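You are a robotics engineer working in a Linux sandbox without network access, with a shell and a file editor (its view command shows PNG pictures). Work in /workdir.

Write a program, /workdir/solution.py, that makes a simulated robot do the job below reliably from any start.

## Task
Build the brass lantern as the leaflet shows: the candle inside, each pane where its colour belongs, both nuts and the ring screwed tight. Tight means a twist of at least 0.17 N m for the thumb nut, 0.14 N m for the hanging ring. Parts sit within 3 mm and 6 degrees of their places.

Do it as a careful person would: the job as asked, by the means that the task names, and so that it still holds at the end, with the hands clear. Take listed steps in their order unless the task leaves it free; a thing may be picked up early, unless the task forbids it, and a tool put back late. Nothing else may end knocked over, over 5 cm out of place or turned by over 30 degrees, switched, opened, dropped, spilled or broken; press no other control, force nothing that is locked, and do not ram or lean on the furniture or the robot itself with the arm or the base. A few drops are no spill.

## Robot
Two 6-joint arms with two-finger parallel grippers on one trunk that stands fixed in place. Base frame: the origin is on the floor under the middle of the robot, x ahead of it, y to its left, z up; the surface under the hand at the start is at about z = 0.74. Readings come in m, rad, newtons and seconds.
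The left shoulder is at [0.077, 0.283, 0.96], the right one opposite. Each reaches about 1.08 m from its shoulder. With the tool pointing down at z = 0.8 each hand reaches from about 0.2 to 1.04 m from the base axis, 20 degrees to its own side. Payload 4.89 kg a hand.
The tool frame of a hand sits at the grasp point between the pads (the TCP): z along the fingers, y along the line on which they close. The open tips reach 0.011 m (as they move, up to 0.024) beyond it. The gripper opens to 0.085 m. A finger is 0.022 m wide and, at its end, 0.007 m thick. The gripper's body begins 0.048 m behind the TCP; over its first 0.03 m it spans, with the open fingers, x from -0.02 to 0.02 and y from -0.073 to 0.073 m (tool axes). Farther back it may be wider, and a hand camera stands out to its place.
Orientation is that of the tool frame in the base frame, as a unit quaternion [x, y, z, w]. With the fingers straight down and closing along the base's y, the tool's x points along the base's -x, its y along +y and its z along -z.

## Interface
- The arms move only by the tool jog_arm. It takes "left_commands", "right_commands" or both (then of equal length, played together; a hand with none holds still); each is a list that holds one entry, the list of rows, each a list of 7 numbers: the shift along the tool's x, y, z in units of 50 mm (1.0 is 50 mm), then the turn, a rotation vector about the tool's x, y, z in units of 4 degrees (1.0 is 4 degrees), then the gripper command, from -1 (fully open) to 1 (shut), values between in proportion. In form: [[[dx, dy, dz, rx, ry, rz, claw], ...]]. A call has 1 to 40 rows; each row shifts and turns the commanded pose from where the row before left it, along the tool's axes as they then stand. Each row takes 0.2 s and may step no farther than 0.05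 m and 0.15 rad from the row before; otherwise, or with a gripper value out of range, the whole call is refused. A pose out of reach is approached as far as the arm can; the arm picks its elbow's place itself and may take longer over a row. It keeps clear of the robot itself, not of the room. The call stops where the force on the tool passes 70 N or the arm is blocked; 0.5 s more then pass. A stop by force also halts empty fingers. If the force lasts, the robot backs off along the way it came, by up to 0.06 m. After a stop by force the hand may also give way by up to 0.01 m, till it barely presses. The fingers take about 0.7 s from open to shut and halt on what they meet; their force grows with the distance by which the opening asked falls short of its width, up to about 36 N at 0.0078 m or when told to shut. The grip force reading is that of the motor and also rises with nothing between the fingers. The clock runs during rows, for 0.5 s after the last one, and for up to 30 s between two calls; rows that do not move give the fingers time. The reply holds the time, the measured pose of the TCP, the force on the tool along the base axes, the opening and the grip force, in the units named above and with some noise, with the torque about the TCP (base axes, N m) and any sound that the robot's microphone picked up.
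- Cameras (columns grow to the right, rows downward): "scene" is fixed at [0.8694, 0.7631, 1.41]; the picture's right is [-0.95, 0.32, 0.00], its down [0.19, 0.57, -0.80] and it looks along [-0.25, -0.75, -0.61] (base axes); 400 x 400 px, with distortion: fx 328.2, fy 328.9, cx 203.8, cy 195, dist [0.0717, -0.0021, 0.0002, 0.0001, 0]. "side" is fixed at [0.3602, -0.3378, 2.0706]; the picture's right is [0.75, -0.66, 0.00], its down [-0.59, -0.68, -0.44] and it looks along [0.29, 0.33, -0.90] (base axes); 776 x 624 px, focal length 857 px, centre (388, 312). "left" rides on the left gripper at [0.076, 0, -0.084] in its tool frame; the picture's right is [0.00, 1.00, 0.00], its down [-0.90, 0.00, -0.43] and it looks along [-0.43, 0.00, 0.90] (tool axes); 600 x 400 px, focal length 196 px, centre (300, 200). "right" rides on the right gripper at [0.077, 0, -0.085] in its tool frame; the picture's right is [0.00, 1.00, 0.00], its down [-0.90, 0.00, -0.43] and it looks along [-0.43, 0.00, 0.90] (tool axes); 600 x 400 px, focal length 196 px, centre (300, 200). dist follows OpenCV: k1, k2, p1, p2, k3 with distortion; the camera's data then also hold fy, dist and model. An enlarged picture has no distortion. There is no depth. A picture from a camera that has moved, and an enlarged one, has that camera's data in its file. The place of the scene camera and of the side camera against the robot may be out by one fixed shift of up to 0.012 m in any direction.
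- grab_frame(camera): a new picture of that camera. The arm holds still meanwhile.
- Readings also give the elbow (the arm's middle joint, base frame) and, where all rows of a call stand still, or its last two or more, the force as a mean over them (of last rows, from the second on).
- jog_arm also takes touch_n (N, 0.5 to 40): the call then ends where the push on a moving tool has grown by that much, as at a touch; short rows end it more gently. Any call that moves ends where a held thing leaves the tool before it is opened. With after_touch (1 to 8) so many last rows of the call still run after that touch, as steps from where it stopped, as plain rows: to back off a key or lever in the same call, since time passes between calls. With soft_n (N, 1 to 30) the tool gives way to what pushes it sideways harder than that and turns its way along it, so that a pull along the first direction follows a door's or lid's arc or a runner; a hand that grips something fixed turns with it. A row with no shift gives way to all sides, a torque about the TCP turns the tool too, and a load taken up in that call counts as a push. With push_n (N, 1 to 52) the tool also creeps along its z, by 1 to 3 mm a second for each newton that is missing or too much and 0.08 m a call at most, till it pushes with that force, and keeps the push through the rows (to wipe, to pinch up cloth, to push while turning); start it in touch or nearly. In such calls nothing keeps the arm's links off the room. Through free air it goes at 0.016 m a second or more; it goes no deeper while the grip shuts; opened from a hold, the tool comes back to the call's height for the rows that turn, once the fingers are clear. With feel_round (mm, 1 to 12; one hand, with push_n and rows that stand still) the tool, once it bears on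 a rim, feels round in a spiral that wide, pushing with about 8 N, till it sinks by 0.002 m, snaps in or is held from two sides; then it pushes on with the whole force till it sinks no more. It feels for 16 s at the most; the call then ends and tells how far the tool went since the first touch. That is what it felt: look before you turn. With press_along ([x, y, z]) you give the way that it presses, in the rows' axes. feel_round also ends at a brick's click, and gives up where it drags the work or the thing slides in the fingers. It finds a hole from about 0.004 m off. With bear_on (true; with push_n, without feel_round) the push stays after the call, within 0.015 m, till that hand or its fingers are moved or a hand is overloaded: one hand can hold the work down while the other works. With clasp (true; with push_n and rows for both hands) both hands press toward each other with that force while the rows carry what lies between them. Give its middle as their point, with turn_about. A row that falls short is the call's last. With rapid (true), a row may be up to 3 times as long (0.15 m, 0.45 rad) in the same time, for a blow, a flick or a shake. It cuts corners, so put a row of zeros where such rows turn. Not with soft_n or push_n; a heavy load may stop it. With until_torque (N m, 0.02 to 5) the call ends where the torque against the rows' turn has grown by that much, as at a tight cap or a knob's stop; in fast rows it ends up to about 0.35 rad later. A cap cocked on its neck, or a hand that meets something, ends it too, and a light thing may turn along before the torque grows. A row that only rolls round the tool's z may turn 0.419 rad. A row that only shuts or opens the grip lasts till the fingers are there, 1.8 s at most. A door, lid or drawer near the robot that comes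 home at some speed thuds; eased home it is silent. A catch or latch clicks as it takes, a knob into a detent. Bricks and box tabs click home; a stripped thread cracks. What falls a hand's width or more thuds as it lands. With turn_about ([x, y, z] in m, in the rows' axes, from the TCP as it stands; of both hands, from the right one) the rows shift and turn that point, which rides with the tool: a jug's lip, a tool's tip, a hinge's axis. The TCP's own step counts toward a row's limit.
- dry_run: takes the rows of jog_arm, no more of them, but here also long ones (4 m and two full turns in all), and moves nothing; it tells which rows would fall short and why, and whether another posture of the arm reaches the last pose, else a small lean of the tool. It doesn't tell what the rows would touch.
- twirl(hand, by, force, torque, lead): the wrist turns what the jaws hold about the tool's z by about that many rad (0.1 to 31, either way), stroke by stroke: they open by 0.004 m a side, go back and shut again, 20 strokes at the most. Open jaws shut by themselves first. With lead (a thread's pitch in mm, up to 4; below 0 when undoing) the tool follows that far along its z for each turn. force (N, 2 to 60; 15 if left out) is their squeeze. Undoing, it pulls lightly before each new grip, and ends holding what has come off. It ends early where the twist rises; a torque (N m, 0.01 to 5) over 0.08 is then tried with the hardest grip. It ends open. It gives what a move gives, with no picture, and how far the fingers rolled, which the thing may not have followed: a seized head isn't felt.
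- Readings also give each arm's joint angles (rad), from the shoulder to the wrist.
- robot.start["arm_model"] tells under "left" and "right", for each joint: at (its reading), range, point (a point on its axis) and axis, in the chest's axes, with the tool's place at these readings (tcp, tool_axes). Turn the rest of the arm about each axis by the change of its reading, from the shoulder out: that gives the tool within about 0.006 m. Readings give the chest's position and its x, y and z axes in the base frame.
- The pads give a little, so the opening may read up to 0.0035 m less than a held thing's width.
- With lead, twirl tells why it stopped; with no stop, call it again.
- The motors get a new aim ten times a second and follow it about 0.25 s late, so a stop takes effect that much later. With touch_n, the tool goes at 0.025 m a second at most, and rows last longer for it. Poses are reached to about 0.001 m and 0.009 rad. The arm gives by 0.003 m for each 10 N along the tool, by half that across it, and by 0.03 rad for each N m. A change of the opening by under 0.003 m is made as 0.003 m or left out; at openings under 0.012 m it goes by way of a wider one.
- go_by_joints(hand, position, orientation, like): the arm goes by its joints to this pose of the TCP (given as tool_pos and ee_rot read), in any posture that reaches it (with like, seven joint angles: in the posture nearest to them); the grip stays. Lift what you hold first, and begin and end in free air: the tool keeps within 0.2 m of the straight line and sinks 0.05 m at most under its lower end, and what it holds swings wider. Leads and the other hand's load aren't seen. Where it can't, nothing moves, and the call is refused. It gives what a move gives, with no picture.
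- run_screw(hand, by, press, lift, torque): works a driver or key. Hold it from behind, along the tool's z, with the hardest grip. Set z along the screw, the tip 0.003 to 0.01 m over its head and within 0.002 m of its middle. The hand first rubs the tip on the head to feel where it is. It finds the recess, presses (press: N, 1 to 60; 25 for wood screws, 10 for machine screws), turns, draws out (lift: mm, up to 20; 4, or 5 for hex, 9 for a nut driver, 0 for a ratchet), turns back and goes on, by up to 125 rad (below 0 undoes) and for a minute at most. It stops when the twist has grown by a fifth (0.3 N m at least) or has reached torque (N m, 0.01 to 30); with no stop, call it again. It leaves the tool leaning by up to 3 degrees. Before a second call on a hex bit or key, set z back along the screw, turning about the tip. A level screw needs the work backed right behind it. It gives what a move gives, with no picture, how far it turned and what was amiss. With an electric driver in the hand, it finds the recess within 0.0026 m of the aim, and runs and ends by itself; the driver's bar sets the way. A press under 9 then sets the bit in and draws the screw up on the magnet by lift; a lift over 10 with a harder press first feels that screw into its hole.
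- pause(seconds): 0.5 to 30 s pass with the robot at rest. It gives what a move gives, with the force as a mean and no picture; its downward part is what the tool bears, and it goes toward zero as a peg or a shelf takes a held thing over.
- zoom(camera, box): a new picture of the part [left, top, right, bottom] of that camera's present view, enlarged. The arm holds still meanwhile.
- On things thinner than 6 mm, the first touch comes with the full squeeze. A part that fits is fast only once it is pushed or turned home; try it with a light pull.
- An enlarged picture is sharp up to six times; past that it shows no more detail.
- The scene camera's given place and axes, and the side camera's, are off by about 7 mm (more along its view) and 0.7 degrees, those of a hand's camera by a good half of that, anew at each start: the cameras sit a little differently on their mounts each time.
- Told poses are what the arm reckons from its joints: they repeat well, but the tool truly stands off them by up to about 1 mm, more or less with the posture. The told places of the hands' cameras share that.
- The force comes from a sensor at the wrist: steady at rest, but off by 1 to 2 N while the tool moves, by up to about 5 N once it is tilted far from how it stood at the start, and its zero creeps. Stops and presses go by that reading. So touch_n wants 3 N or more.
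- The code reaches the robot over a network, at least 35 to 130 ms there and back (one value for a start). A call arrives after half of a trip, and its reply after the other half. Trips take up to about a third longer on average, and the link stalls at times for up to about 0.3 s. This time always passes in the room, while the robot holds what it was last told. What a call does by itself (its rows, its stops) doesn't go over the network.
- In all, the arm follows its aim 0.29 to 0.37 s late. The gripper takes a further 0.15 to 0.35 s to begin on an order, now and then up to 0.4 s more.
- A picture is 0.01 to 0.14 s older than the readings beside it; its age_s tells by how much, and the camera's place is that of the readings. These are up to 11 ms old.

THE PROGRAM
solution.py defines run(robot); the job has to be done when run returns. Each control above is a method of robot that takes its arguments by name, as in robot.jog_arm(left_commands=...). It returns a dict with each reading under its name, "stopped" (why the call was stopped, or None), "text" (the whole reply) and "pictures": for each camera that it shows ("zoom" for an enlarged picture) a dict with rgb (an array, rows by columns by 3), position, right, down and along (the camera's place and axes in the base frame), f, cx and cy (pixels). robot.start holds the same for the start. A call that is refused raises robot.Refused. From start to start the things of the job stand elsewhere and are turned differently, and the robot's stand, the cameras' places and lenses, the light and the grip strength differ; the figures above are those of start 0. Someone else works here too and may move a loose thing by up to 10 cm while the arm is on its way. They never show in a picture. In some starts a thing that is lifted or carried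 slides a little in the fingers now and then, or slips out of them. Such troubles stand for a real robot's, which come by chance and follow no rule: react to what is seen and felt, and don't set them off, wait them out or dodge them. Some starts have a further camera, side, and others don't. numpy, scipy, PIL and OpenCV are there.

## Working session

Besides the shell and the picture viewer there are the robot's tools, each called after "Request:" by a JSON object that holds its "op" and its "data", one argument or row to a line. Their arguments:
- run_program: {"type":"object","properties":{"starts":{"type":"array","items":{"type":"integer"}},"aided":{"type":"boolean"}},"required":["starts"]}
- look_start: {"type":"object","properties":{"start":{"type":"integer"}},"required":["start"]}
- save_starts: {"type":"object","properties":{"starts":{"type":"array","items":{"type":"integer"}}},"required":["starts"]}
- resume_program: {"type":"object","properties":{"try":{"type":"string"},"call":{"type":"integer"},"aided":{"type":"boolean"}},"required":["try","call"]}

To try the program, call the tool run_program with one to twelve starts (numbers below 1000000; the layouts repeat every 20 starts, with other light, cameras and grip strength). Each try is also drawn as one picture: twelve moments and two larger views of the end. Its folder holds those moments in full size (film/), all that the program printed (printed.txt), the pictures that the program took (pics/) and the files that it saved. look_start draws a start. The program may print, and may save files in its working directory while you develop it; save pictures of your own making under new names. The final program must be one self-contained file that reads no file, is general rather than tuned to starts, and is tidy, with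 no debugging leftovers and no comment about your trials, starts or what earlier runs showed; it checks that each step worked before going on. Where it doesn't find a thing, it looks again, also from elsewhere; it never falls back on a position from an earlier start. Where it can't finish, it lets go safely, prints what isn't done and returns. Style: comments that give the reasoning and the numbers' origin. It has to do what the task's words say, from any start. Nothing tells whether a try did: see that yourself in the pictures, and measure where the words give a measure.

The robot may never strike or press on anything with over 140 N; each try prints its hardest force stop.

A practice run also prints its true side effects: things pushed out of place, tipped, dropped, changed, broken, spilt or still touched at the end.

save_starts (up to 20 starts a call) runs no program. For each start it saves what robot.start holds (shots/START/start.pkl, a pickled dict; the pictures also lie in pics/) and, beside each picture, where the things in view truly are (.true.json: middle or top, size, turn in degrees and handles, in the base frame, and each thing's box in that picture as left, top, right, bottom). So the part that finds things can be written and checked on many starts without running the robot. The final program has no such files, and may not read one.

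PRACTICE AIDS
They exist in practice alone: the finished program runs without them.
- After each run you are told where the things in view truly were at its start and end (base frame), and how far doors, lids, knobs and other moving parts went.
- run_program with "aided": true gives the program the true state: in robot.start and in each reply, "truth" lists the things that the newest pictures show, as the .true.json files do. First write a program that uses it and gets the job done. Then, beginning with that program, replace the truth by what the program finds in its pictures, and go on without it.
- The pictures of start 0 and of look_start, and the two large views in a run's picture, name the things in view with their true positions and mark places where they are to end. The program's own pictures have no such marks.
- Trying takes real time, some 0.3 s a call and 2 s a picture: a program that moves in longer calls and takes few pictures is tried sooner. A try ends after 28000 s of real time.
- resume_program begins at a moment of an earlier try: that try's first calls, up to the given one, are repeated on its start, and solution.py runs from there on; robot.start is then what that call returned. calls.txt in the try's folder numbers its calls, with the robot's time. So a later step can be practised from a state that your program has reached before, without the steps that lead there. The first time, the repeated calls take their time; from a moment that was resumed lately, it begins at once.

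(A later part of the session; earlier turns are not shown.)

```bash
cd /workdir; cat src/c_vision.py src/d_hand.py
```

```text
# ---------------------------------------------------------------- pictures

def told_mount(side):
    """Where a hand camera is said to sit in the tool frame (it looks back at the fingers by 25.47 degrees)."""
    s, c = np.sin(np.radians(25.47)), np.cos(np.radians(25.47))
    T = pose((76.7 * MM, 0, {"left": -85.15, "right": -85.87}[side] * MM))
    T[:3, :3] = [[0, -c, -s], [1, 0, 0], [0, -s, c]]
    return T


def behind(eye, points, others):
    """Which points the others, given as (shape, pose), hide from the eye."""
    return np.any([shape.crossed(apply(inv(T), eye), apply(inv(T), points)) for shape, T in others], axis=0)


class View:
    """A picture of a hand camera, with the pose of the tool that took it."""

    def __init__(self, picture, hand):
        u, _, v = np.linalg.svd(np.array([picture[k] for k in ("right", "down", "along")], float).T)
        told = pose(picture["position"])
        told[:3, :3] = u @ v
        self.tool = told @ inv(told_mount(hand.side))
        self.hand = hand
        self.gripper = gripper_shape(hand.width, 1.0)
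        self.f = picture["f"]
        self.centre = np.array([picture["cx"], picture["cy"]]) - 0.5
        self.image = cv2.GaussianBlur(picture["rgb"].astype("f4"), (0, 0), 0.7)
        self.size = np.array(self.image.shape[1::-1])
        self.grains = {}

    @property
    def camera(self):
        return self.tool @ self.hand.mount

    def project(self, points):
        p = apply(inv(self.camera), points)
        return p[..., :2] / np.maximum(p[..., 2:], 1e-3) * self.f + self.centre

    def shows(self, uv, border=1):
        return ((uv > border) & (uv < self.size - 1 - border)).all(-1)

    def pixel(self, point):
        """The width that one pixel covers at this point."""
        return max(apply(inv(self.camera), point)[2], 0.02) / self.f

    def hidden(self, points, others=()):
        """Which points lie behind the gripper or behind the others."""
        return behind(self.camera[:3, 3], points, [(self.gripper, self.tool), *others])

    def edges(self, shape, T, others=(), spacing=6):
        """The edges that should show if the shape stood at T, as points some pixels apart:
        their places in the shape, their normals in the picture, and which lie on the outline."""
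        step = max(spacing * self.pixel(apply(T, shape.middle)), 0.5 * MM)
        edge, share, outer = shape.samples(apply(inv(T), self.camera[:3, 3]), step)
        local = shape.point(edge, share)
        uv = self.project(apply(T, local))
        ahead = self.project(apply(T, local + 1e-4 * unit((shape.end - shape.start)[edge])))
        keep = self.shows(uv, 5) & ~self.hidden(apply(T, local), others)
        return local[keep], (unit(ahead - uv)[:, ::-1] * [1, -1])[keep], outer[keep]

    def grain(self, blur):
        """The direction of the edge at each pixel as a vector of twice its angle: of length near 1
        on a clear edge and 0 on plain ground. Hue counts more than brightness, which shadows change."""
        if blur in self.grains:
            return self.grains[blur]
        log = np.log(self.image + 12)
        tones = np.dstack([log[..., 0] - log[..., 1], log[..., 2] - log[..., 1], 0.6 * log[..., 1]])
        tones = cv2.GaussianBlur(tones, (0, 0), max(0.6 * blur, 0.5))
        gx, gy = (cv2.Sobel(tones, cv2.CV_32F, dx, 1 - dx) / 8 for dx in (1, 0))
        parts = [(gx * gx - gy * gy).sum(2), 2 * (gx * gy).sum(2), (gx * gx + gy * gy).sum(2)]
        parts = cv2.GaussianBlur(np.dstack(parts), (0, 0), max(0.5 * blur, 0.5))
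        faint = 0.04 / (1 + 0.6 * blur)
        self.grains[blur] = parts[..., :2] / (parts[..., 2:] + faint ** 2)
        return self.grains[blur]

    def agreement(self, grain, uv, normals):
        """1 where the picture has an edge with this normal at uv, 0 on plain ground, -1 across an edge."""
        at = np.clip(np.rint(uv).astype(int), 0, self.size - 1)
        doubled = np.c_[normals[:, 0] ** 2 - normals[:, 1] ** 2, 2 * normals[:, 0] * normals[:, 1]]
        return (grain[at[..., 1], at[..., 0]] * doubled).sum(-1) * self.shows(uv)

    def nearest_edges(self, uv, normals, reach):
        """How far along its normal the best edge near each point lies (pixels), and its strength."""
        steps = np.arange(-reach - 1, reach + 1.01, 0.5)
        line = uv[:, None] + steps[:, None] * normals[:, None]
        profile = 0
        for aside in (-1.5, 0, 1.5):
            at = (line + aside * (normals[:, ::-1] * [1, -1])[:, None]).astype("f4")
            profile = profile + cv2.remap(self.image, at[..., 0], at[..., 1], cv2.INTER_CUBIC) / 3
        slope, steps = np.linalg.norm(profile[:, 2:] - profile[:, :-2], axis=2), steps[1:-1]
        before, peak, after = slope[:, :-2], slope[:, 1:-1], slope[:, 2:]
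        score = peak * (peak >= before) * (peak >= after) * np.exp(-(steps[1:-1] / reach) ** 2)
        i, k = np.arange(len(uv)), score.argmax(1)
        bend = np.minimum(before - 2 * peak + after, -1e-6)[i, k]
        return steps[k + 1] + 0.25 * (before - after)[i, k] / bend, score[i, k]


def grid(span, step, axes):
    """Shifts on a grid of this half width, along the given directions."""
    line = np.arange(-int(span / step), int(span / step) + 1) * step
    return np.stack(np.meshgrid(*[line] * len(axes)), -1).reshape(-1, len(axes)) @ np.asarray(axes, float)


def spun(T, shape, degrees):
    """The pose, turned by each of these angles about the vertical through the shape's middle."""
    middle = apply(T, shape.middle)
    return [flat(*middle, np.radians(a)) @ pose(-middle) @ T for a in degrees]


def weights(outer):
    """Edges within the outline are often faint on plain brass, so they count less."""
    return np.where(outer, 1.0, 0.4)


def match(views, shape, guesses, span, axes=np.eye(3)[:2], others=()):
    """The guess, shifted by up to span along the axes, whose edges agree best with the pictures."""
    step = span / 10
    shifts = grid(span, step, axes)
    middle = apply(guesses[0], shape.middle)
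    grains = [v.grain(max(1, round(step / v.pixel(middle)))) for v in views]
    best = (-np.inf, guesses[0])
    for T in guesses:
        total, count = np.zeros(len(shifts)), 1e-9
        for view, grain in zip(views, grains):
            local, normals, outer = view.edges(shape, T, others, 8)
            uv = view.project(apply(T, local) + shifts[:, None])
            total += view.agreement(grain, uv, normals) @ weights(outer)
            count += weights(outer).sum()
        if total.max() / count > best[0]:
            best = (total.max() / count, shifted(T, shifts[total.argmax()]))
    return best[1]


def fit(views, shape, T, slack, pivot=None, others=(), reaches=(7, 4, 3, 2, 2)):
    """Draws the shape's edges onto those of the pictures. slack tells how far (mm, degrees) it may
    shift along and turn about the axes of the pivot, by default the base axes through its middle."""
    pivot = pose(apply(T, shape.middle)) if pivot is None else pivot
    scale = np.maximum(slack, 1e-6) * np.repeat([MM, np.radians(1)], 3)

    def moved(x):
        return pivot @ pose(*np.split(x * scale, 2)) @ inv(pivot) @ T

    x = np.zeros(6)
    for reach in reaches:
        rows = []
        for view in views:
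            local, normals, outer = view.edges(shape, moved(x), others)
            if len(local):
                uv = view.project(apply(moved(x), local))
                off, strength = view.nearest_edges(uv, normals, reach)
                slopes = [((view.project(apply(moved(x + 1e-3 * e), local)) - uv) * normals).sum(1) / 1e-3
                          for e in np.eye(6)]
                rows.append(np.c_[np.transpose(slopes), off, weights(outer) * (strength > 3)])
        if not rows:
            break
        rows = np.vstack(rows)
        J, off, dx = rows[:, :6], rows[:, 6], np.zeros(6)
        for _ in range(10):
            # Neighbouring points share their errors, so each counts as if it were 2 pixels uncertain.
            w = rows[:, 7] / (1 + ((J @ dx - off) / (0.35 * reach)) ** 2) ** 2 / 4
            dx = np.linalg.solve(J.T @ (J * w[:, None]) + np.eye(6), J.T @ (w * off) - x)
        x = x + dx
    return moved(x)


def likeness(views, shape, T, others=()):
    """How well the outline is borne out: about 0.8 for a thing that is there, under 0.3 for none."""
    scores = []
    for view in views:
        local, normals, outer = view.edges(shape, T, others)
        scores += list(view.agreement(view.grain(1), view.project(apply(T, local)), normals)[outer])
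    return np.sum(scores) / max(len(scores), 15)


def follow(views, shape, T, slack, others, pivot=None, axes=np.eye(3)[:2]):
    """The likeness and pose of a thing that should be at T. If it fits badly there, it may have
    slid along the axes; a place up to 10 mm off is believed if it fits clearly better."""
    near = fit(views, shape, T, slack, pivot, others, (12, 7, 4, 3, 2, 2))
    quality = likeness(views, shape, near, others)
    if quality < 0.6:
        far = fit(views, shape, match(views, shape, [T], 0.01, axes, others), slack, pivot, others)
        if likeness(views, shape, far, others) > quality + 0.15:
            return likeness(views, shape, far, others), far
    return quality, near


# ---------------------------------------------------------------- the arms

DOWN = pose(rotvec=(0, np.pi, 0))
FULL_OPEN = 0.085
STRETCH = 0.81      # of the 0.817 m that upper arm and forearm span when straight
ROLL = 2.8          # the last joint ends at 3.05 rad
CRUISE = 1.06       # with the TCP this high, the fingers and what they hold clear the lantern by 4 cm
NO_WAY = 100.0      # the cost of what can't be done


class Trouble(Exception):
    """A step did not work."""


def hanging(p, yaw=0.0, lean=0.0):
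    """The fingers pointing down, leaning about the line on which they close. At yaw 0 the camera
    is on the robot's side."""
    return flat(*p, yaw) @ DOWN @ pose(rotvec=(0, lean, 0))


def raised(T, by):
    return shifted(T, by * UP)


def backed(T, by):
    """The tool drawn back along its fingers."""
    return T @ pose((0, 0, -by))


class Arm:
    """What an arm can reach and the room that it needs. The lengths are those of the robot's arm model."""

    def __init__(self, side):
        self.side = side
        self.sign = 1 if side == "left" else -1
        self.base = np.array([0.06, 0.42 * self.sign, 0.96])    # where the first two axes meet

    def joints(self, T):
        """For this pose of the tool: the three joints of the wrist, from the hand back, seen from the base."""
        wrist = T[:3, 3] - 0.242 * T[:3, 2] - self.base
        bearing = np.arctan2(wrist[1], wrist[0]) + self.sign * np.arcsin(min(0.134 / norm(wrist[:2]), 1))
        across = np.array([-np.sin(bearing), np.cos(bearing), 0])
        knee = wrist - 0.1 * unit(np.cross(T[:3, 2], across))
        return wrist, knee, knee + self.sign * 0.134 * across

    def posture(self, T):
        """The arm's bearing, the span of upper arm and forearm, and the last joint's angle."""
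        wrist, knee, span = self.joints(T)
        x, y, _ = (knee - wrist) @ T[:3, :3]
        return np.arctan2(span[1], span[0]), norm(span), np.arctan2(y, x)

    def strain(self, T):
        """The cost of a pose: about 1 each for full stretch, a wrist near its end, and 10 cm on the
        other arm's side, where the arm's own trunk and the other arm leave it little room."""
        _, span, roll = self.posture(T)
        beyond = -self.sign * T[1, 3]
        if not 0.33 < span <= STRETCH or abs(roll) > ROLL or beyond > 0.22:
            return NO_WAY
        return max(span - 0.77, 0) / 0.03 + (roll / 2.4) ** 2 + max(beyond, 0) / 0.1

    def drawn_in(self, T):
        """The pose, brought as much nearer to the shoulder as reach asks."""
        while self.posture(T)[1] > STRETCH:
            T = shifted(T, 0.003 * unit((self.base - T[:3, 3]) * [1, 1, 0]))
        return T

    def way_up(self, T):
        """Poses from T up to cruising height, as straight as reach allows."""
        rise = CRUISE - T[2, 3]
        steps = int(np.ceil(rise / 0.04))
        return [T] + [self.drawn_in(raised(T, rise * (i + 1) / steps)) for i in range(steps)]

    def clearance(self, T, width, points):
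        """The least gap between these points and the gripper, its camera, the wrist and the forearm
        (rods of 45 mm radius), at T and on the way down to it."""
        gripper, gaps = Shape(gripper_shape(width).solids + CAMERA_BOX), [0.05]
        for U in self.way_up(T)[:4]:
            near = apply(inv(U), points)
            near = near[(np.abs(near - [0.02, 0, -0.1]) < [0.11, 0.1, 0.15]).all(1)]
            gaps.append(gripper.distance(near).min(initial=1))
        wrist, knee, span = self.joints(T)
        along = (0.425 ** 2 - 0.392 ** 2 + norm(span) ** 2) / (2 * norm(span))
        elbow = along * unit(span) + np.sqrt(0.425 ** 2 - along ** 2) * unit(np.cross(np.cross(span, UP), span))
        for a, b in ((wrist, knee), (knee, span), (span, elbow)):
            away = points - self.base - a
            foot = np.clip(away @ (b - a) / norm(b - a) ** 2, 0, 1)[:, None] * (b - a)
            gaps.append(np.linalg.norm(away - foot, axis=1).min(initial=1) - 0.045)
        return min(gaps)

    def easiest(self, poses, width, rise, points):
        """Of these poses, from each of which the tool has to go straight up by `rise`, the one that
        costs least, as (cost, index). Each 4 mm that a gap falls short of 15 mm costs 1."""
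        best = (NO_WAY, 0)
        for cost, i in sorted((max(self.strain(T), self.strain(raised(T, rise))), i) for i, T in enumerate(poses)):
            if cost >= best[0]:
                break
            gap = self.clearance(poses[i], width, points)
            if gap > 0.002:
                best = min(best, (cost + max(0.015 - gap, 0) / 0.004, i))
        return best

    def between(self, A, B, step):
        """Poses from A to B. Lean and yaw change evenly, the yaw the way round that the wrist allows."""
        ends = []
        for T in (A, B):
            axis = np.cross(-UP, T[:3, 2])
            lean = unit(axis) * np.arctan2(norm(axis), -T[2, 2])
            bearing, _, roll = self.posture(T)
            yaw = bearing + roll + wrap(yaw_of(pose(rotvec=-lean) @ T @ DOWN) - bearing - roll)
            ends.append(np.r_[T[:3, 3], lean, yaw])
        change = ends[1] - ends[0]
        n = int(np.ceil(max(norm(change[:3]) / step, (norm(change[3:6]) + abs(change[6])) / 0.14, 1e-6)))
        states = [ends[0] + change * (i + 1) / n for i in range(n)]
        return [pose(s[:3], s[3:6]) @ flat(0, 0, 0, s[6]) @ DOWN for s in states]


class Hand(Arm):
    """An arm's motions, its fingers and its camera."""

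    def __init__(self, robot, side):
        super().__init__(side)
        self.robot = robot
        self.mount = told_mount(side)
        self.claw = -1.0
        self.thing = None       # what the fingers hold
        self.held = None        # its pose in the tool frame
        self.note(robot.start)
        self.aim = self.pose    # the commanded pose, from which rows count

    def note(self, reply):
        self.pose = pose(reply[self.side + "_tool_pos"], Rotation.from_quat(reply[self.side + "_ee_rot"]).as_rotvec())
        self.torque = np.array(reply[self.side + "_torque"])
        self.width = reply[self.side + "_gripper_width"]
        return reply

    def play(self, poses, **options):
        """Runs through the poses, one a row. Tells why it stopped, or None."""
        for first in range(0, len(poses), 40):
            rows = []
            for T in poses[first:first + 40]:
                step = inv(self.aim) @ T
                rows.append([*np.r_[step[:3, 3] / 0.05, np.degrees(rotvec(step)) / 4].round(6).tolist(), self.claw])
                self.aim = T
            reply = self.note(self.robot.jog_arm(**{self.side + "_commands": [rows]}, **options))
            stopped = reply["stopped"] or ("out of reach" if "short by" in reply["text"] else None)
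            if stopped:
                self.aim = self.pose
            if self.thing and (self.width < 0.001 or "left the tool" in (stopped or "")):
                lost, self.thing = self.thing, None
                raise Trouble(f"the {lost} slipped out of the {self.side} hand")
            if stopped:
                return stopped
        return None

    def move(self, *goals, step=0.048, rest=2, **options):
        """Goes through the goals and rests for some rows, since the arm follows its aim late."""
        poses = [self.aim]
        for goal in goals:
            poses += self.between(poses[-1], goal, step)
        return self.play(poses[1:] + poses[-1:] * rest, **options)

    def go(self, *goals, **options):
        """A move through free air, which must not be stopped."""
        stopped = self.move(*goals, **options)
        if stopped:
            raise Trouble(f"the {self.side} hand was stopped: {stopped}")

    def creep(self, *goals):
        """A slow move close to things, which ends at the first touch."""
        self.go(*goals, step=0.005, touch_n=4)

    def travel(self, goal):
        """Up to cruising height, across, and down to the goal."""
        self.go(*self.way_up(self.aim)[1:], *self.way_up(goal)[::-1])

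    def rise(self):
        self.go(*self.way_up(self.aim))

    def park(self):
        """Out of the other arm's way, over the near edge of the table."""
        place = hanging((0.45, 0.52 * self.sign, CRUISE))
        if norm((place - self.aim)[:3, 3]) > 0.02:
            self.travel(place)

    def open(self, width):
        claw = float(np.clip(1 - 2 * width / FULL_OPEN, -1, 1))
        if claw != self.claw:
            self.claw = claw
            self.play([self.aim])

    def shut(self, width):
        """Closes on something that should be this wide. The pads give by up to 3.5 mm."""
        self.open(0.0)
        if not max(width - 0.005, 0.001) < self.width < width + 0.003:
            raise Trouble(f"the {self.side} hand closed to {self.width / MM:.1f} mm instead of {width / MM:.0f} mm")

    def let_go(self, width):
        self.thing = None
        self.open(width)

    def look(self, points=None):
        """A picture, enlarged so that these points just fit in (it is sharp up to six times)."""
        if points is None:
            picture = self.robot.grab_frame(camera=self.side)["pictures"][self.side]
        else:
            p = apply(inv(self.aim @ self.mount), points)
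            uv = 196 * p[:, :2] / np.maximum(p[:, 2:], 0.02) + [300, 200]
            low, high = uv.min(0) - 8, uv.max(0) + 8
            half = np.clip(np.ceil(((high - low) / [6, 4]).max()), 17, 100) * np.array([3, 2])
            middle = np.clip(np.rint((low + high) / 2), half, [600, 400] - half)
            box = [int(c) for c in (*(middle - half), *(middle + half))]
            picture = self.robot.zoom(camera=self.side, box=box)["pictures"]["zoom"]
        view = View(picture, self)
        # The picture tells the tool's pose more finely than the joint readings. The arm ends each move
        # some 0.4 mm off its aim, now this way, now that, so half of the difference is taken as lasting.
        off = inv(self.aim) @ view.tool
        self.aim = self.aim @ pose(off[:3, 3] / 2, rotvec(off) / 2)
        return view
```

```bash
cd /workdir; cat src/e_survey.py src/f_plan.py
```

```text
# ---------------------------------------------------------------- a plan of the table

CELL = 3 * MM
PLAN = np.stack(np.meshgrid(np.arange(0.3, 1.14, CELL), np.arange(-0.72, 0.84, CELL), indexing="ij"), -1)


# Hues are log(red / green) and log(blue / green), less those of the table.
def bare(red, blue):
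    return np.hypot(red / 0.17, blue / 0.09) < 1


def covered(red, blue):
    return ~bare(red, blue)


# Brass and wood lie at red 0.25 to 0.7 and blue under -0.4.
GLASS = {"red": lambda red, blue: (red > 0.75) & (blue < 0.1),
         "green": lambda red, blue: (red < 0.1) & (blue < -0.15),
         "blue": lambda red, blue: blue > 0.3}


def distance_to(mask):
    return cv2.distanceTransform((~mask).astype("u1"), cv2.DIST_L2, 5) * CELL


class Survey:
    """Wide pictures from several places. Where none of them shows bare table, something stands."""

    def __init__(self, views):
        self.views = views
        self.layers = []
        rows, columns = np.mgrid[2:400:4, 2:600:4]
        for view in views:
            log = np.log(view.image + 12)
            rays = np.c_[(np.c_[columns.ravel(), rows.ravel()] - view.centre) / view.f, np.ones(rows.size)]
            fingers = view.hidden(apply(view.camera, 0.25 * rays)).reshape(rows.shape).astype("u1")
            shown = 1 - cv2.resize(cv2.dilate(fingers, np.ones((7, 7))), (600, 400))
            self.layers.append(np.dstack([log[..., 0] - log[..., 1], log[..., 2] - log[..., 1], shown]).astype("f4"))
        # Each camera has its own colour cast. Most of what lies straight ahead of the robot is table.
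        ahead = self.level(0)[:, (abs(PLAN[..., 0] - 0.72) < 0.17) & (abs(PLAN[..., 1]) < 0.5)]
        for view, layer in zip(views, self.layers):
            cells = ahead[[v.hand is view.hand for v in views]]
            layer[..., :2] -= np.median(cells[cells[..., 2] > 0.99][:, :2], axis=0)
        self.bare = self.share(0, bare) > 0.3
        _, patches, stats, _ = cv2.connectedComponentsWithStats(self.bare.astype("u1"))
        largest = cv2.findNonZero((patches == 1 + stats[1:, cv2.CC_STAT_AREA].argmax()).astype("u1"))
        hull = cv2.fillConvexPoly(np.zeros(patches.shape, "u1"), cv2.convexHull(largest), 1)
        self.inland = distance_to(hull == 0)    # how far each cell lies from the table's edge

    def level(self, height):
        """For each picture and each cell of the plan, this high over the table: the two hues, and
        whether the picture shows the place."""
        (x, y), out = PLAN[0, 0], []
        to_base = np.array([[0, CELL, x], [CELL, 0, y], [0, 0, TABLE + height], [0, 0, 1]])
        for view, layer in zip(self.views, self.layers):
            lens = np.array([[view.f, 0, view.centre[0]], [0, view.f, view.centre[1]], [0, 0, 1]])
            out.append(cv2.warpPerspective(layer, lens @ inv(view.camera)[:3] @ to_base, PLAN.shape[1::-1],
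                                           flags=cv2.INTER_LINEAR | cv2.WARP_INVERSE_MAP))
        return np.array(out)

    def share(self, height, test):
        """The share of the pictures in which each cell's hues pass the test."""
        red, blue, shown = np.moveaxis(self.level(height), -1, 0)
        return (test(red, blue) & (shown > 0.99)).sum(0) / np.maximum((shown > 0.99).sum(0), 1)

    def thicker_than(self, width):
        """The cells that belong to covered patches at least this wide, such as the leaflet or a tin."""
        return distance_to(distance_to(self.share(0.01, covered) < 0.7) > width / 2) < width / 2 + 3 * CELL

    def hide(self, thing):
        """Blanks a thing that is accounted for, so that what lies behind it is judged by other pictures."""
        for view, layer in zip(self.views, self.layers):
            mask = np.zeros(layer.shape[:2], "u1")
            for solid in thing.kind.shape.solids:
                uv = np.clip(view.project(apply(thing.pose, solid.corners)), -1e4, 1e4)
                cv2.fillConvexPoly(mask, cv2.convexHull(np.rint(uv).astype("i4")), 1)
            layer[cv2.dilate(mask, np.ones((5, 5))) > 0, 2] = 0

    def guesses(self, kind, rest, heights):
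        """For each cell: how well the kind's cross-sections, with clear table round them, fit there
        (0 to 1), and at which yaw."""
        reach = np.linalg.norm(apply(rest, kind.shape.corners)[:, :2], axis=1).max()
        n = int(reach / CELL) + 6
        near = np.stack(np.meshgrid(*[np.arange(-n, n + 1) * CELL] * 2, indexing="ij"), -1)
        yaws = np.arange(0, kind.period if rest is UPRIGHT else 2 * np.pi, max(0.09, 2 * CELL / reach))
        turns = [cv2.getRotationMatrix2D((n, n), np.degrees(a), 1) for a in yaws]
        scores = 0
        for height in np.array(heights) * MM:
            filled = np.clip(2 * self.share(height, covered) - 1, 0, 1).astype("f4")
            inside = kind.shape.distance(apply(inv(rest), np.dstack([near, np.full(near.shape[:2], height)]))) <= 0
            rim = abs(distance_to(inside) - 3 * CELL) < 1.5 * CELL
            kernel = inside / inside.sum() - rim / rim.sum()
            scores = scores + np.array([cv2.filter2D(filled, -1, cv2.warpAffine(kernel, M, kernel.shape)) for M in turns])
        return scores.max(0) / len(heights), yaws[scores.argmax(0)]

    def find(self, wanted, known, widest=0.2):
        """Looks for the wanted kinds (a list, with repeats) and adds what it finds to the known things.
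        Cross-sections tell where to look; the edges there tell what it is and how it rests."""
        wanted = list(wanted)
        options = [(kind, rest, *self.guesses(kind, rest, heights))
                   for kind in dict.fromkeys(wanted) for rest, heights in kind.rests]
        searched = (self.inland > 0.015) & ~self.thicker_than(widest)
        spots = np.max([scores for _, _, scores, _ in options], axis=0, initial=0) * searched
        for _ in range(len(wanted) + 4):
            if not wanted or spots.max() < 0.3:
                break
            away = np.linalg.norm(PLAN - PLAN[np.unravel_index(spots.argmax(), spots.shape)], axis=2)
            results = []
            for kind, rest, scores, yaws in options:
                cell = np.unravel_index((scores * (away < 0.015)).argmax(), away.shape)
                if kind in wanted and scores[cell] > 0.5 * spots.max():
                    guess = flat(*PLAN[cell], TABLE, yaws[cell]) @ rest
                    results.append((*settle(self.views, kind, guess, outlines(known)), kind))
            quality, T, kind = max(results, key=lambda r: r[0], default=(0, None, None))
            TRACE('spot', round(spots.max(), 2), PLAN[np.unravel_index(spots.argmax(), spots.shape)], [(k.name, round(T[2, 2]), round(float(q), 2)) for q, T, k in results])
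            spots[away < min(kind.shape.radius for kind in wanted) + 0.01] = 0
            if quality > 0.45:
                known.append(Thing(kind, T, self.colour(T, outlines(known)) if kind is pane else None))
                wanted.remove(kind)
                self.hide(known[-1])
                spots[np.linalg.norm(PLAN - known[-1].middle[:2], axis=2) < kind.shape.radius] = 0

    def find_panes(self, known):
        """Adds the panes that stand in the racks, whose three slots are 75 mm apart."""
        for T in [t.pose @ flat(x, 0, RACK_FLOOR) for t in known if t.kind is rack for x in (-0.075, 0, 0.075)]:
            others = outlines(known)
            leaning = fit(self.views, PANE, T, (1, 1, 0, 3, 1, 0), T, others, (3, 2, 2))
            TRACE('pane', round(float(likeness(self.views, PANE, leaning, others)), 2), self.colour(T, others))
            if likeness(self.views, PANE, leaning, others) > 0.45:
                known.append(Thing(pane, T, self.colour(T, others)))
                self.hide(known[-1])

    def colour(self, T, others):
        """The colour of the glass of a pane at T."""
        points = apply(T, [(x, 0, z) for x in (-0.01, 0, 0.01) for z in np.arange(0.03, 0.1, 0.01)])
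        hues = []
        for view, layer in zip(self.views, self.layers):
            uv = view.project(points)
            column, row = np.rint(uv[view.shows(uv) & ~view.hidden(points, others)]).astype(int).T
            hues += list(layer[row, column])
        red, blue, _ = np.reshape(hues, (-1, 3)).T
        votes = {name: test(red, blue).sum() for name, test in GLASS.items()}
        return max(votes, key=votes.get)

    def clutter(self):
        """Points on top of whatever else stands on the table. Seen from above and before, a column
        over the leaflet looks covered to any height, so nothing is taken to be steeper than 2.5 in 1."""
        depth = distance_to(self.bare)
        standing = (self.inland > 0.015) & (depth > 2 * CELL)
        top = np.zeros(standing.shape)
        for height in np.arange(0.01, 0.25, 0.015):
            standing &= (self.share(height, covered) > 0.8) & (2.5 * depth > height)
            top[standing] = height
        return np.dstack([PLAN, TABLE + top])[::2, ::2][top[::2, ::2] > 0]


def settle(views, kind, T, others):
    """The pose near T, on the table, that the pictures bear out best, and how well they do."""
    views = [v for v in views if v.shows(v.project(apply(T, kind.shape.middle)))]
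    spin = 0 if kind.round and T[2, 2] > 0.9 else 2
    angles = np.degrees(4 * MM / kind.shape.radius) * np.arange(-spin, spin + 1)
    T = match(views, kind.shape, spun(T, kind.shape, angles), 0.008, others=others)
    T = fit(views, kind.shape, T, (4, 4, 0, 0, 0, 2 * spin), others=others, reaches=(7, 4, 3, 2, 2))
    return likeness(views, kind.shape, T, others), T


def calibrate(hand, views, T):
    """Sets the hand's camera mount by pictures of the frame from three sides, and gives the frame's pose.
    The told mount is some 4 mm and 0.4 degrees out, which is more than the grooves allow."""
    marks, seen = FRAME.corners[::7], []
    for view in views:
        own = match([view], FRAME, spun(T, FRAME, (-4, 0, 4)), 0.02)
        own = fit([view], FRAME, own, (10, 10, 10, 1, 1, 5), reaches=(10, 7, 4, 3, 2, 2))
        seen.append(view.project(apply(own, marks)))

    def misses(x):
        """x: the change of the mount and of the frame's place, in mm and mrad."""
        hand.mount = told_mount(hand.side) @ pose(x[:3] * MM, x[3:6] * MM)
        points = apply(T @ flat(x[6] * MM, x[7] * MM, 0, x[8] * MM), marks)
        return np.r_[np.ravel([v.project(points) - uv for v, uv in zip(views, seen)]), 0.3 * x[:6]]

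    x = least_squares(misses, np.zeros(9)).x
    return misses(x).std(), T @ flat(x[6] * MM, x[7] * MM, 0, x[8] * MM)


# ---------------------------------------------------------------- choosing hands and grasps

LEANS = np.radians([0, 8, -8, 15, -15, 22, -22])
ANY_TURN = nut.turns
APPROACH = 0.018    # the fingers come down this much wider than the thing
RELEASE = 0.012     # and let it go by this much, which the posts and the candle leave room for
HOVER = 0.005       # a part is lined up this far above where it first meets the lantern


def first(option):
    return option[0]


def grasp(tool, lowest, width):
    """The tool, slid along its fingers till the lowest corner of their tips (22 by 7.5 mm each)
    is at the given height."""
    corners = [(x, y * (w / 2 + 0.0075), fingertip(w))
               for x in (-0.011, 0.011) for y in (-1, 1) for w in (width, width + APPROACH)]
    return backed(tool, (apply(tool, corners)[:, 2].min() - lowest) / tool[2, 2])


def upright_grasp(kind, yaw=0.0, lean=0.0, tips=None):
    """In the part's own frame. A leaning finger crosses the part's axis 10 mm above its tip."""
    tips = kind.grip[1] if tips is None else tips
    return grasp(hanging((0, 0, tips + 0.01), yaw, lean), tips, kind.grip[0])


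def grasps(thing):
    """The ways to take a thing as it rests, each as its cost and the tool's pose in the thing's frame."""
    kind = thing.kind
    if thing.upright:
        # The roof's knob is round, so the fingers can close on it from any side.
        yaws = np.radians(np.arange(0, 180, 30) if kind is roof else [0])
        return [(abs(lean) / 0.2, upright_grasp(kind, yaw, lean)) for lean in LEANS for yaw in yaws]
    # Across the thing, with the tips 2 mm off the table. The hand may lean along it and roll round it,
    # except at a pane, which is flat and only 4 mm thick.
    point, out = apply(thing.pose, (0, 0, kind.side_grip[1])), []
    for lean, roll in [(0, 0)] if kind is pane else product(LEANS, LEANS[:5]):
        for side in (1, -1):
            tool = hanging(point, yaw_of(thing.pose) + side * np.pi / 2, lean) @ pose(rotvec=(roll, 0, 0))
            tool = grasp(tool, TABLE + (0.0005 if kind is pane else 0.002), thing.width)
            # The tips must get past its widest place.
            if apply(inv(tool), point)[2] < fingertip(thing.width) - (0.001 if kind is pane else 0.003):
                out.append(((abs(lean) + abs(roll)) / 0.2, inv(thing.pose) @ tool))
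    return sorted(out, key=first)


def meeting(giver, taker, kind, G):
    """For handing over a thing that was taken lying with the grasp G: the cost, the thing's pose and
    the taker's grasp. The hands lean alike, each to its own side, well above the lantern."""
    width, _, tips = kind.side_grip
    lean = np.arccos(-G[2, 2]) / 2
    tilted = pose((0.5, 0, 1.1), (-taker.sign * lean, 0, 0)) @ pose((0, 0, -tips))
    T = min((tilted @ turn for turn in ANY_TURN), key=lambda T: (T @ G)[2, 2])
    fingers = apply(G, Shape(gripper_shape(width).solids + CAMERA_BOX).wire)
    options = []
    for yaw in (0, np.pi):
        K = upright_grasp(kind, yaw, tips=tips)
        gap = min(Shape(gripper_shape(w).solids + CAMERA_BOX).distance(apply(inv(K), fingers)).min()
                  for w in (kind.grip[0], kind.grip[0] + APPROACH))
        cost = giver.strain(T @ G) + taker.strain(T @ K) + max(0.015 - gap, 0) / 0.004
        options.append((cost if gap > 0.002 else NO_WAY, T, K))
    return min(options, key=first)


class Scene:
    """Where everything is believed to be, and the choices that follow from it."""

    def __init__(self, hands):
        self.hands = hands
        self.lantern = None                 # the frame; once the roof is on, the two as one
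        self.built = []                     # the other parts in it, as (part, pose in the frame)
        self.loose = []                     # racks and parts on the table
        self.clutter = np.zeros((0, 3))
        self.inland = None

    def other(self, hand):
        return self.hands[hand is self.hands[0]]

    def fitted(self):
        return [Thing(part.kind, self.lantern.pose @ place) for part, place in self.built]

    def things(self, but=None):
        return [t for t in [self.lantern, *self.fitted(), *self.loose] if t is not but]

    def obstacles(self, but=None):
        return np.vstack([self.clutter] + [apply(t.pose, t.kind.shape.wire) for t in self.things(but)])

    def choose(self, thing, onward):
        """The cheapest way to take the thing, as (cost, hand, grasp); onward(hand, grasp, obstacles)
        is the cost of what is then to be done with it. A pane leaves its rack after 18 mm."""
        best, points = (NO_WAY, None, None), self.obstacles(but=thing)
        turns = thing.kind.turns if thing.upright else [UPRIGHT]
        for cost, G in grasps(thing):
            for hand in self.hands:
                if cost < best[0]:
                    taking, i = hand.easiest([thing.pose @ turn @ G for turn in turns], thing.width + APPROACH, 0.025, points)
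                    if cost + taking < best[0]:
                        best = min(best, (cost + taking + onward(hand, G, points), hand, turns[i] @ G), key=first)
        return best

    def placing(self, hand, kind, G, place, points):
        """The cost of putting a part, held with the grasp G, into this place of the lantern, and
        the place in that one of its alike turns which suits the hand best. A thread takes any turn."""
        places = [place @ turn for turn in (ANY_TURN if kind.thread else kind.turns)]
        cost, i = hand.easiest([self.lantern.pose @ p @ G for p in places], kind.grip[0] + RELEASE,
                               kind.entry + HOVER + 0.01, points)
        return cost, places[i]

    def free_spot(self, thing):
        """A place on the table that both hands reach, with room round it for the gripper."""
        cells = (np.abs(PLAN - (0.6, 0)) < (0.18, 0.19)).all(-1) & (self.inland > thing.kind.shape.radius + 0.02)
        spots, points = PLAN[::5, ::5][cells[::5, ::5]], self.obstacles(but=thing)[:, :2]
        room = np.array([np.linalg.norm(points - spot, axis=1).min() for spot in spots])
        best = (np.minimum(room, 0.12) - 0.1 * np.linalg.norm(spots - (0.58, 0), axis=1)).argmax()
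        if room[best] < thing.kind.shape.radius + 0.01:
            raise Trouble(f"there is no room to set the {thing} down")
        return flat(*spots[best], TABLE)

    def setting(self, hand, thing, G, spot, points):
        """As placing, for a spot on the table, where the thing is to rest as it did before."""
        rest = shifted(thing.pose, -np.r_[thing.middle[:2], thing.corners[:, 2].min()])
        poses = [spot @ turn @ rest for turn in ANY_TURN]
        cost, i = hand.easiest([T @ G for T in poses], thing.width + APPROACH, 0.025, points)
        return cost, poses[i]

    def watch_post(self, hand, thing, worker):
        """The pose from which the idle hand's camera sees most of the thing, across the sight of
        the working hand, whose tool is at `worker`. From 0.36 m away the two grippers stay apart."""
        shape, points = thing.kind.shape, self.obstacles()
        target = np.r_[thing.middle[:2], max(thing.middle[2], TABLE + 0.1)]
        hiding = outlines(self.things()) + [(gripper_shape(thing.width), worker)]
        options = []
        for bearing in np.radians(np.arange(60, 136, 15)):
            T = hanging((0, 0, 0), hand.sign * (bearing - np.pi), np.radians(-40))
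            sight = T[:3, :3] @ [-np.sin(0.26), 0, np.cos(0.26)]    # past the fingers
            eye = target - 0.36 * sight
            T = hand.drawn_in(shifted(T, eye - (T @ hand.mount)[:3, 3]))
            if hand.strain(T) < NO_WAY and hand.clearance(T, FULL_OPEN, points) > 0.03:
                edge, share, outer = shape.samples(apply(inv(thing.pose), eye), 0.002)
                seen = np.sum(outer & ~behind(eye, apply(thing.pose, shape.point(edge, share)), hiding))
                across = abs(np.cross(unit(sight * [1, 1, 0]), unit(worker[:3, 0] * [1, 1, 0]))[2])
                options.append((-seen * (0.5 + across) / (4 + hand.strain(T)), T))
        if not options:
            raise Trouble(f"the {hand.side} hand finds no place to watch from")
        return min(options, key=first)[1]

    def strokes(self, hand, part, lean):
        """The longest run of tool poses, 15 degrees apart, in which the hand can turn the part
        clockwise, and how many of them come before one that fits the part as it stands."""
        kind, points = part.kind, self.obstacles(but=part)
        G = upright_grasp(kind, 0, lean, kind.grip[1] + kind.thread)
        poses = [part.pose @ inv(turn) @ G for turn in ANY_TURN]
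        good = [hand.strain(T) < NO_WAY and hand.clearance(T, kind.grip[0] + RELEASE, points) > 0.002 for T in poses]
        lengths = [(good[i:] + good[:i] + [False]).index(False) for i in range(len(poses))]
        start = int(np.argmax(lengths))
        return (poses[start:] + poses[:start])[:lengths[start]], -start % round(np.degrees(kind.period) / 15)
```

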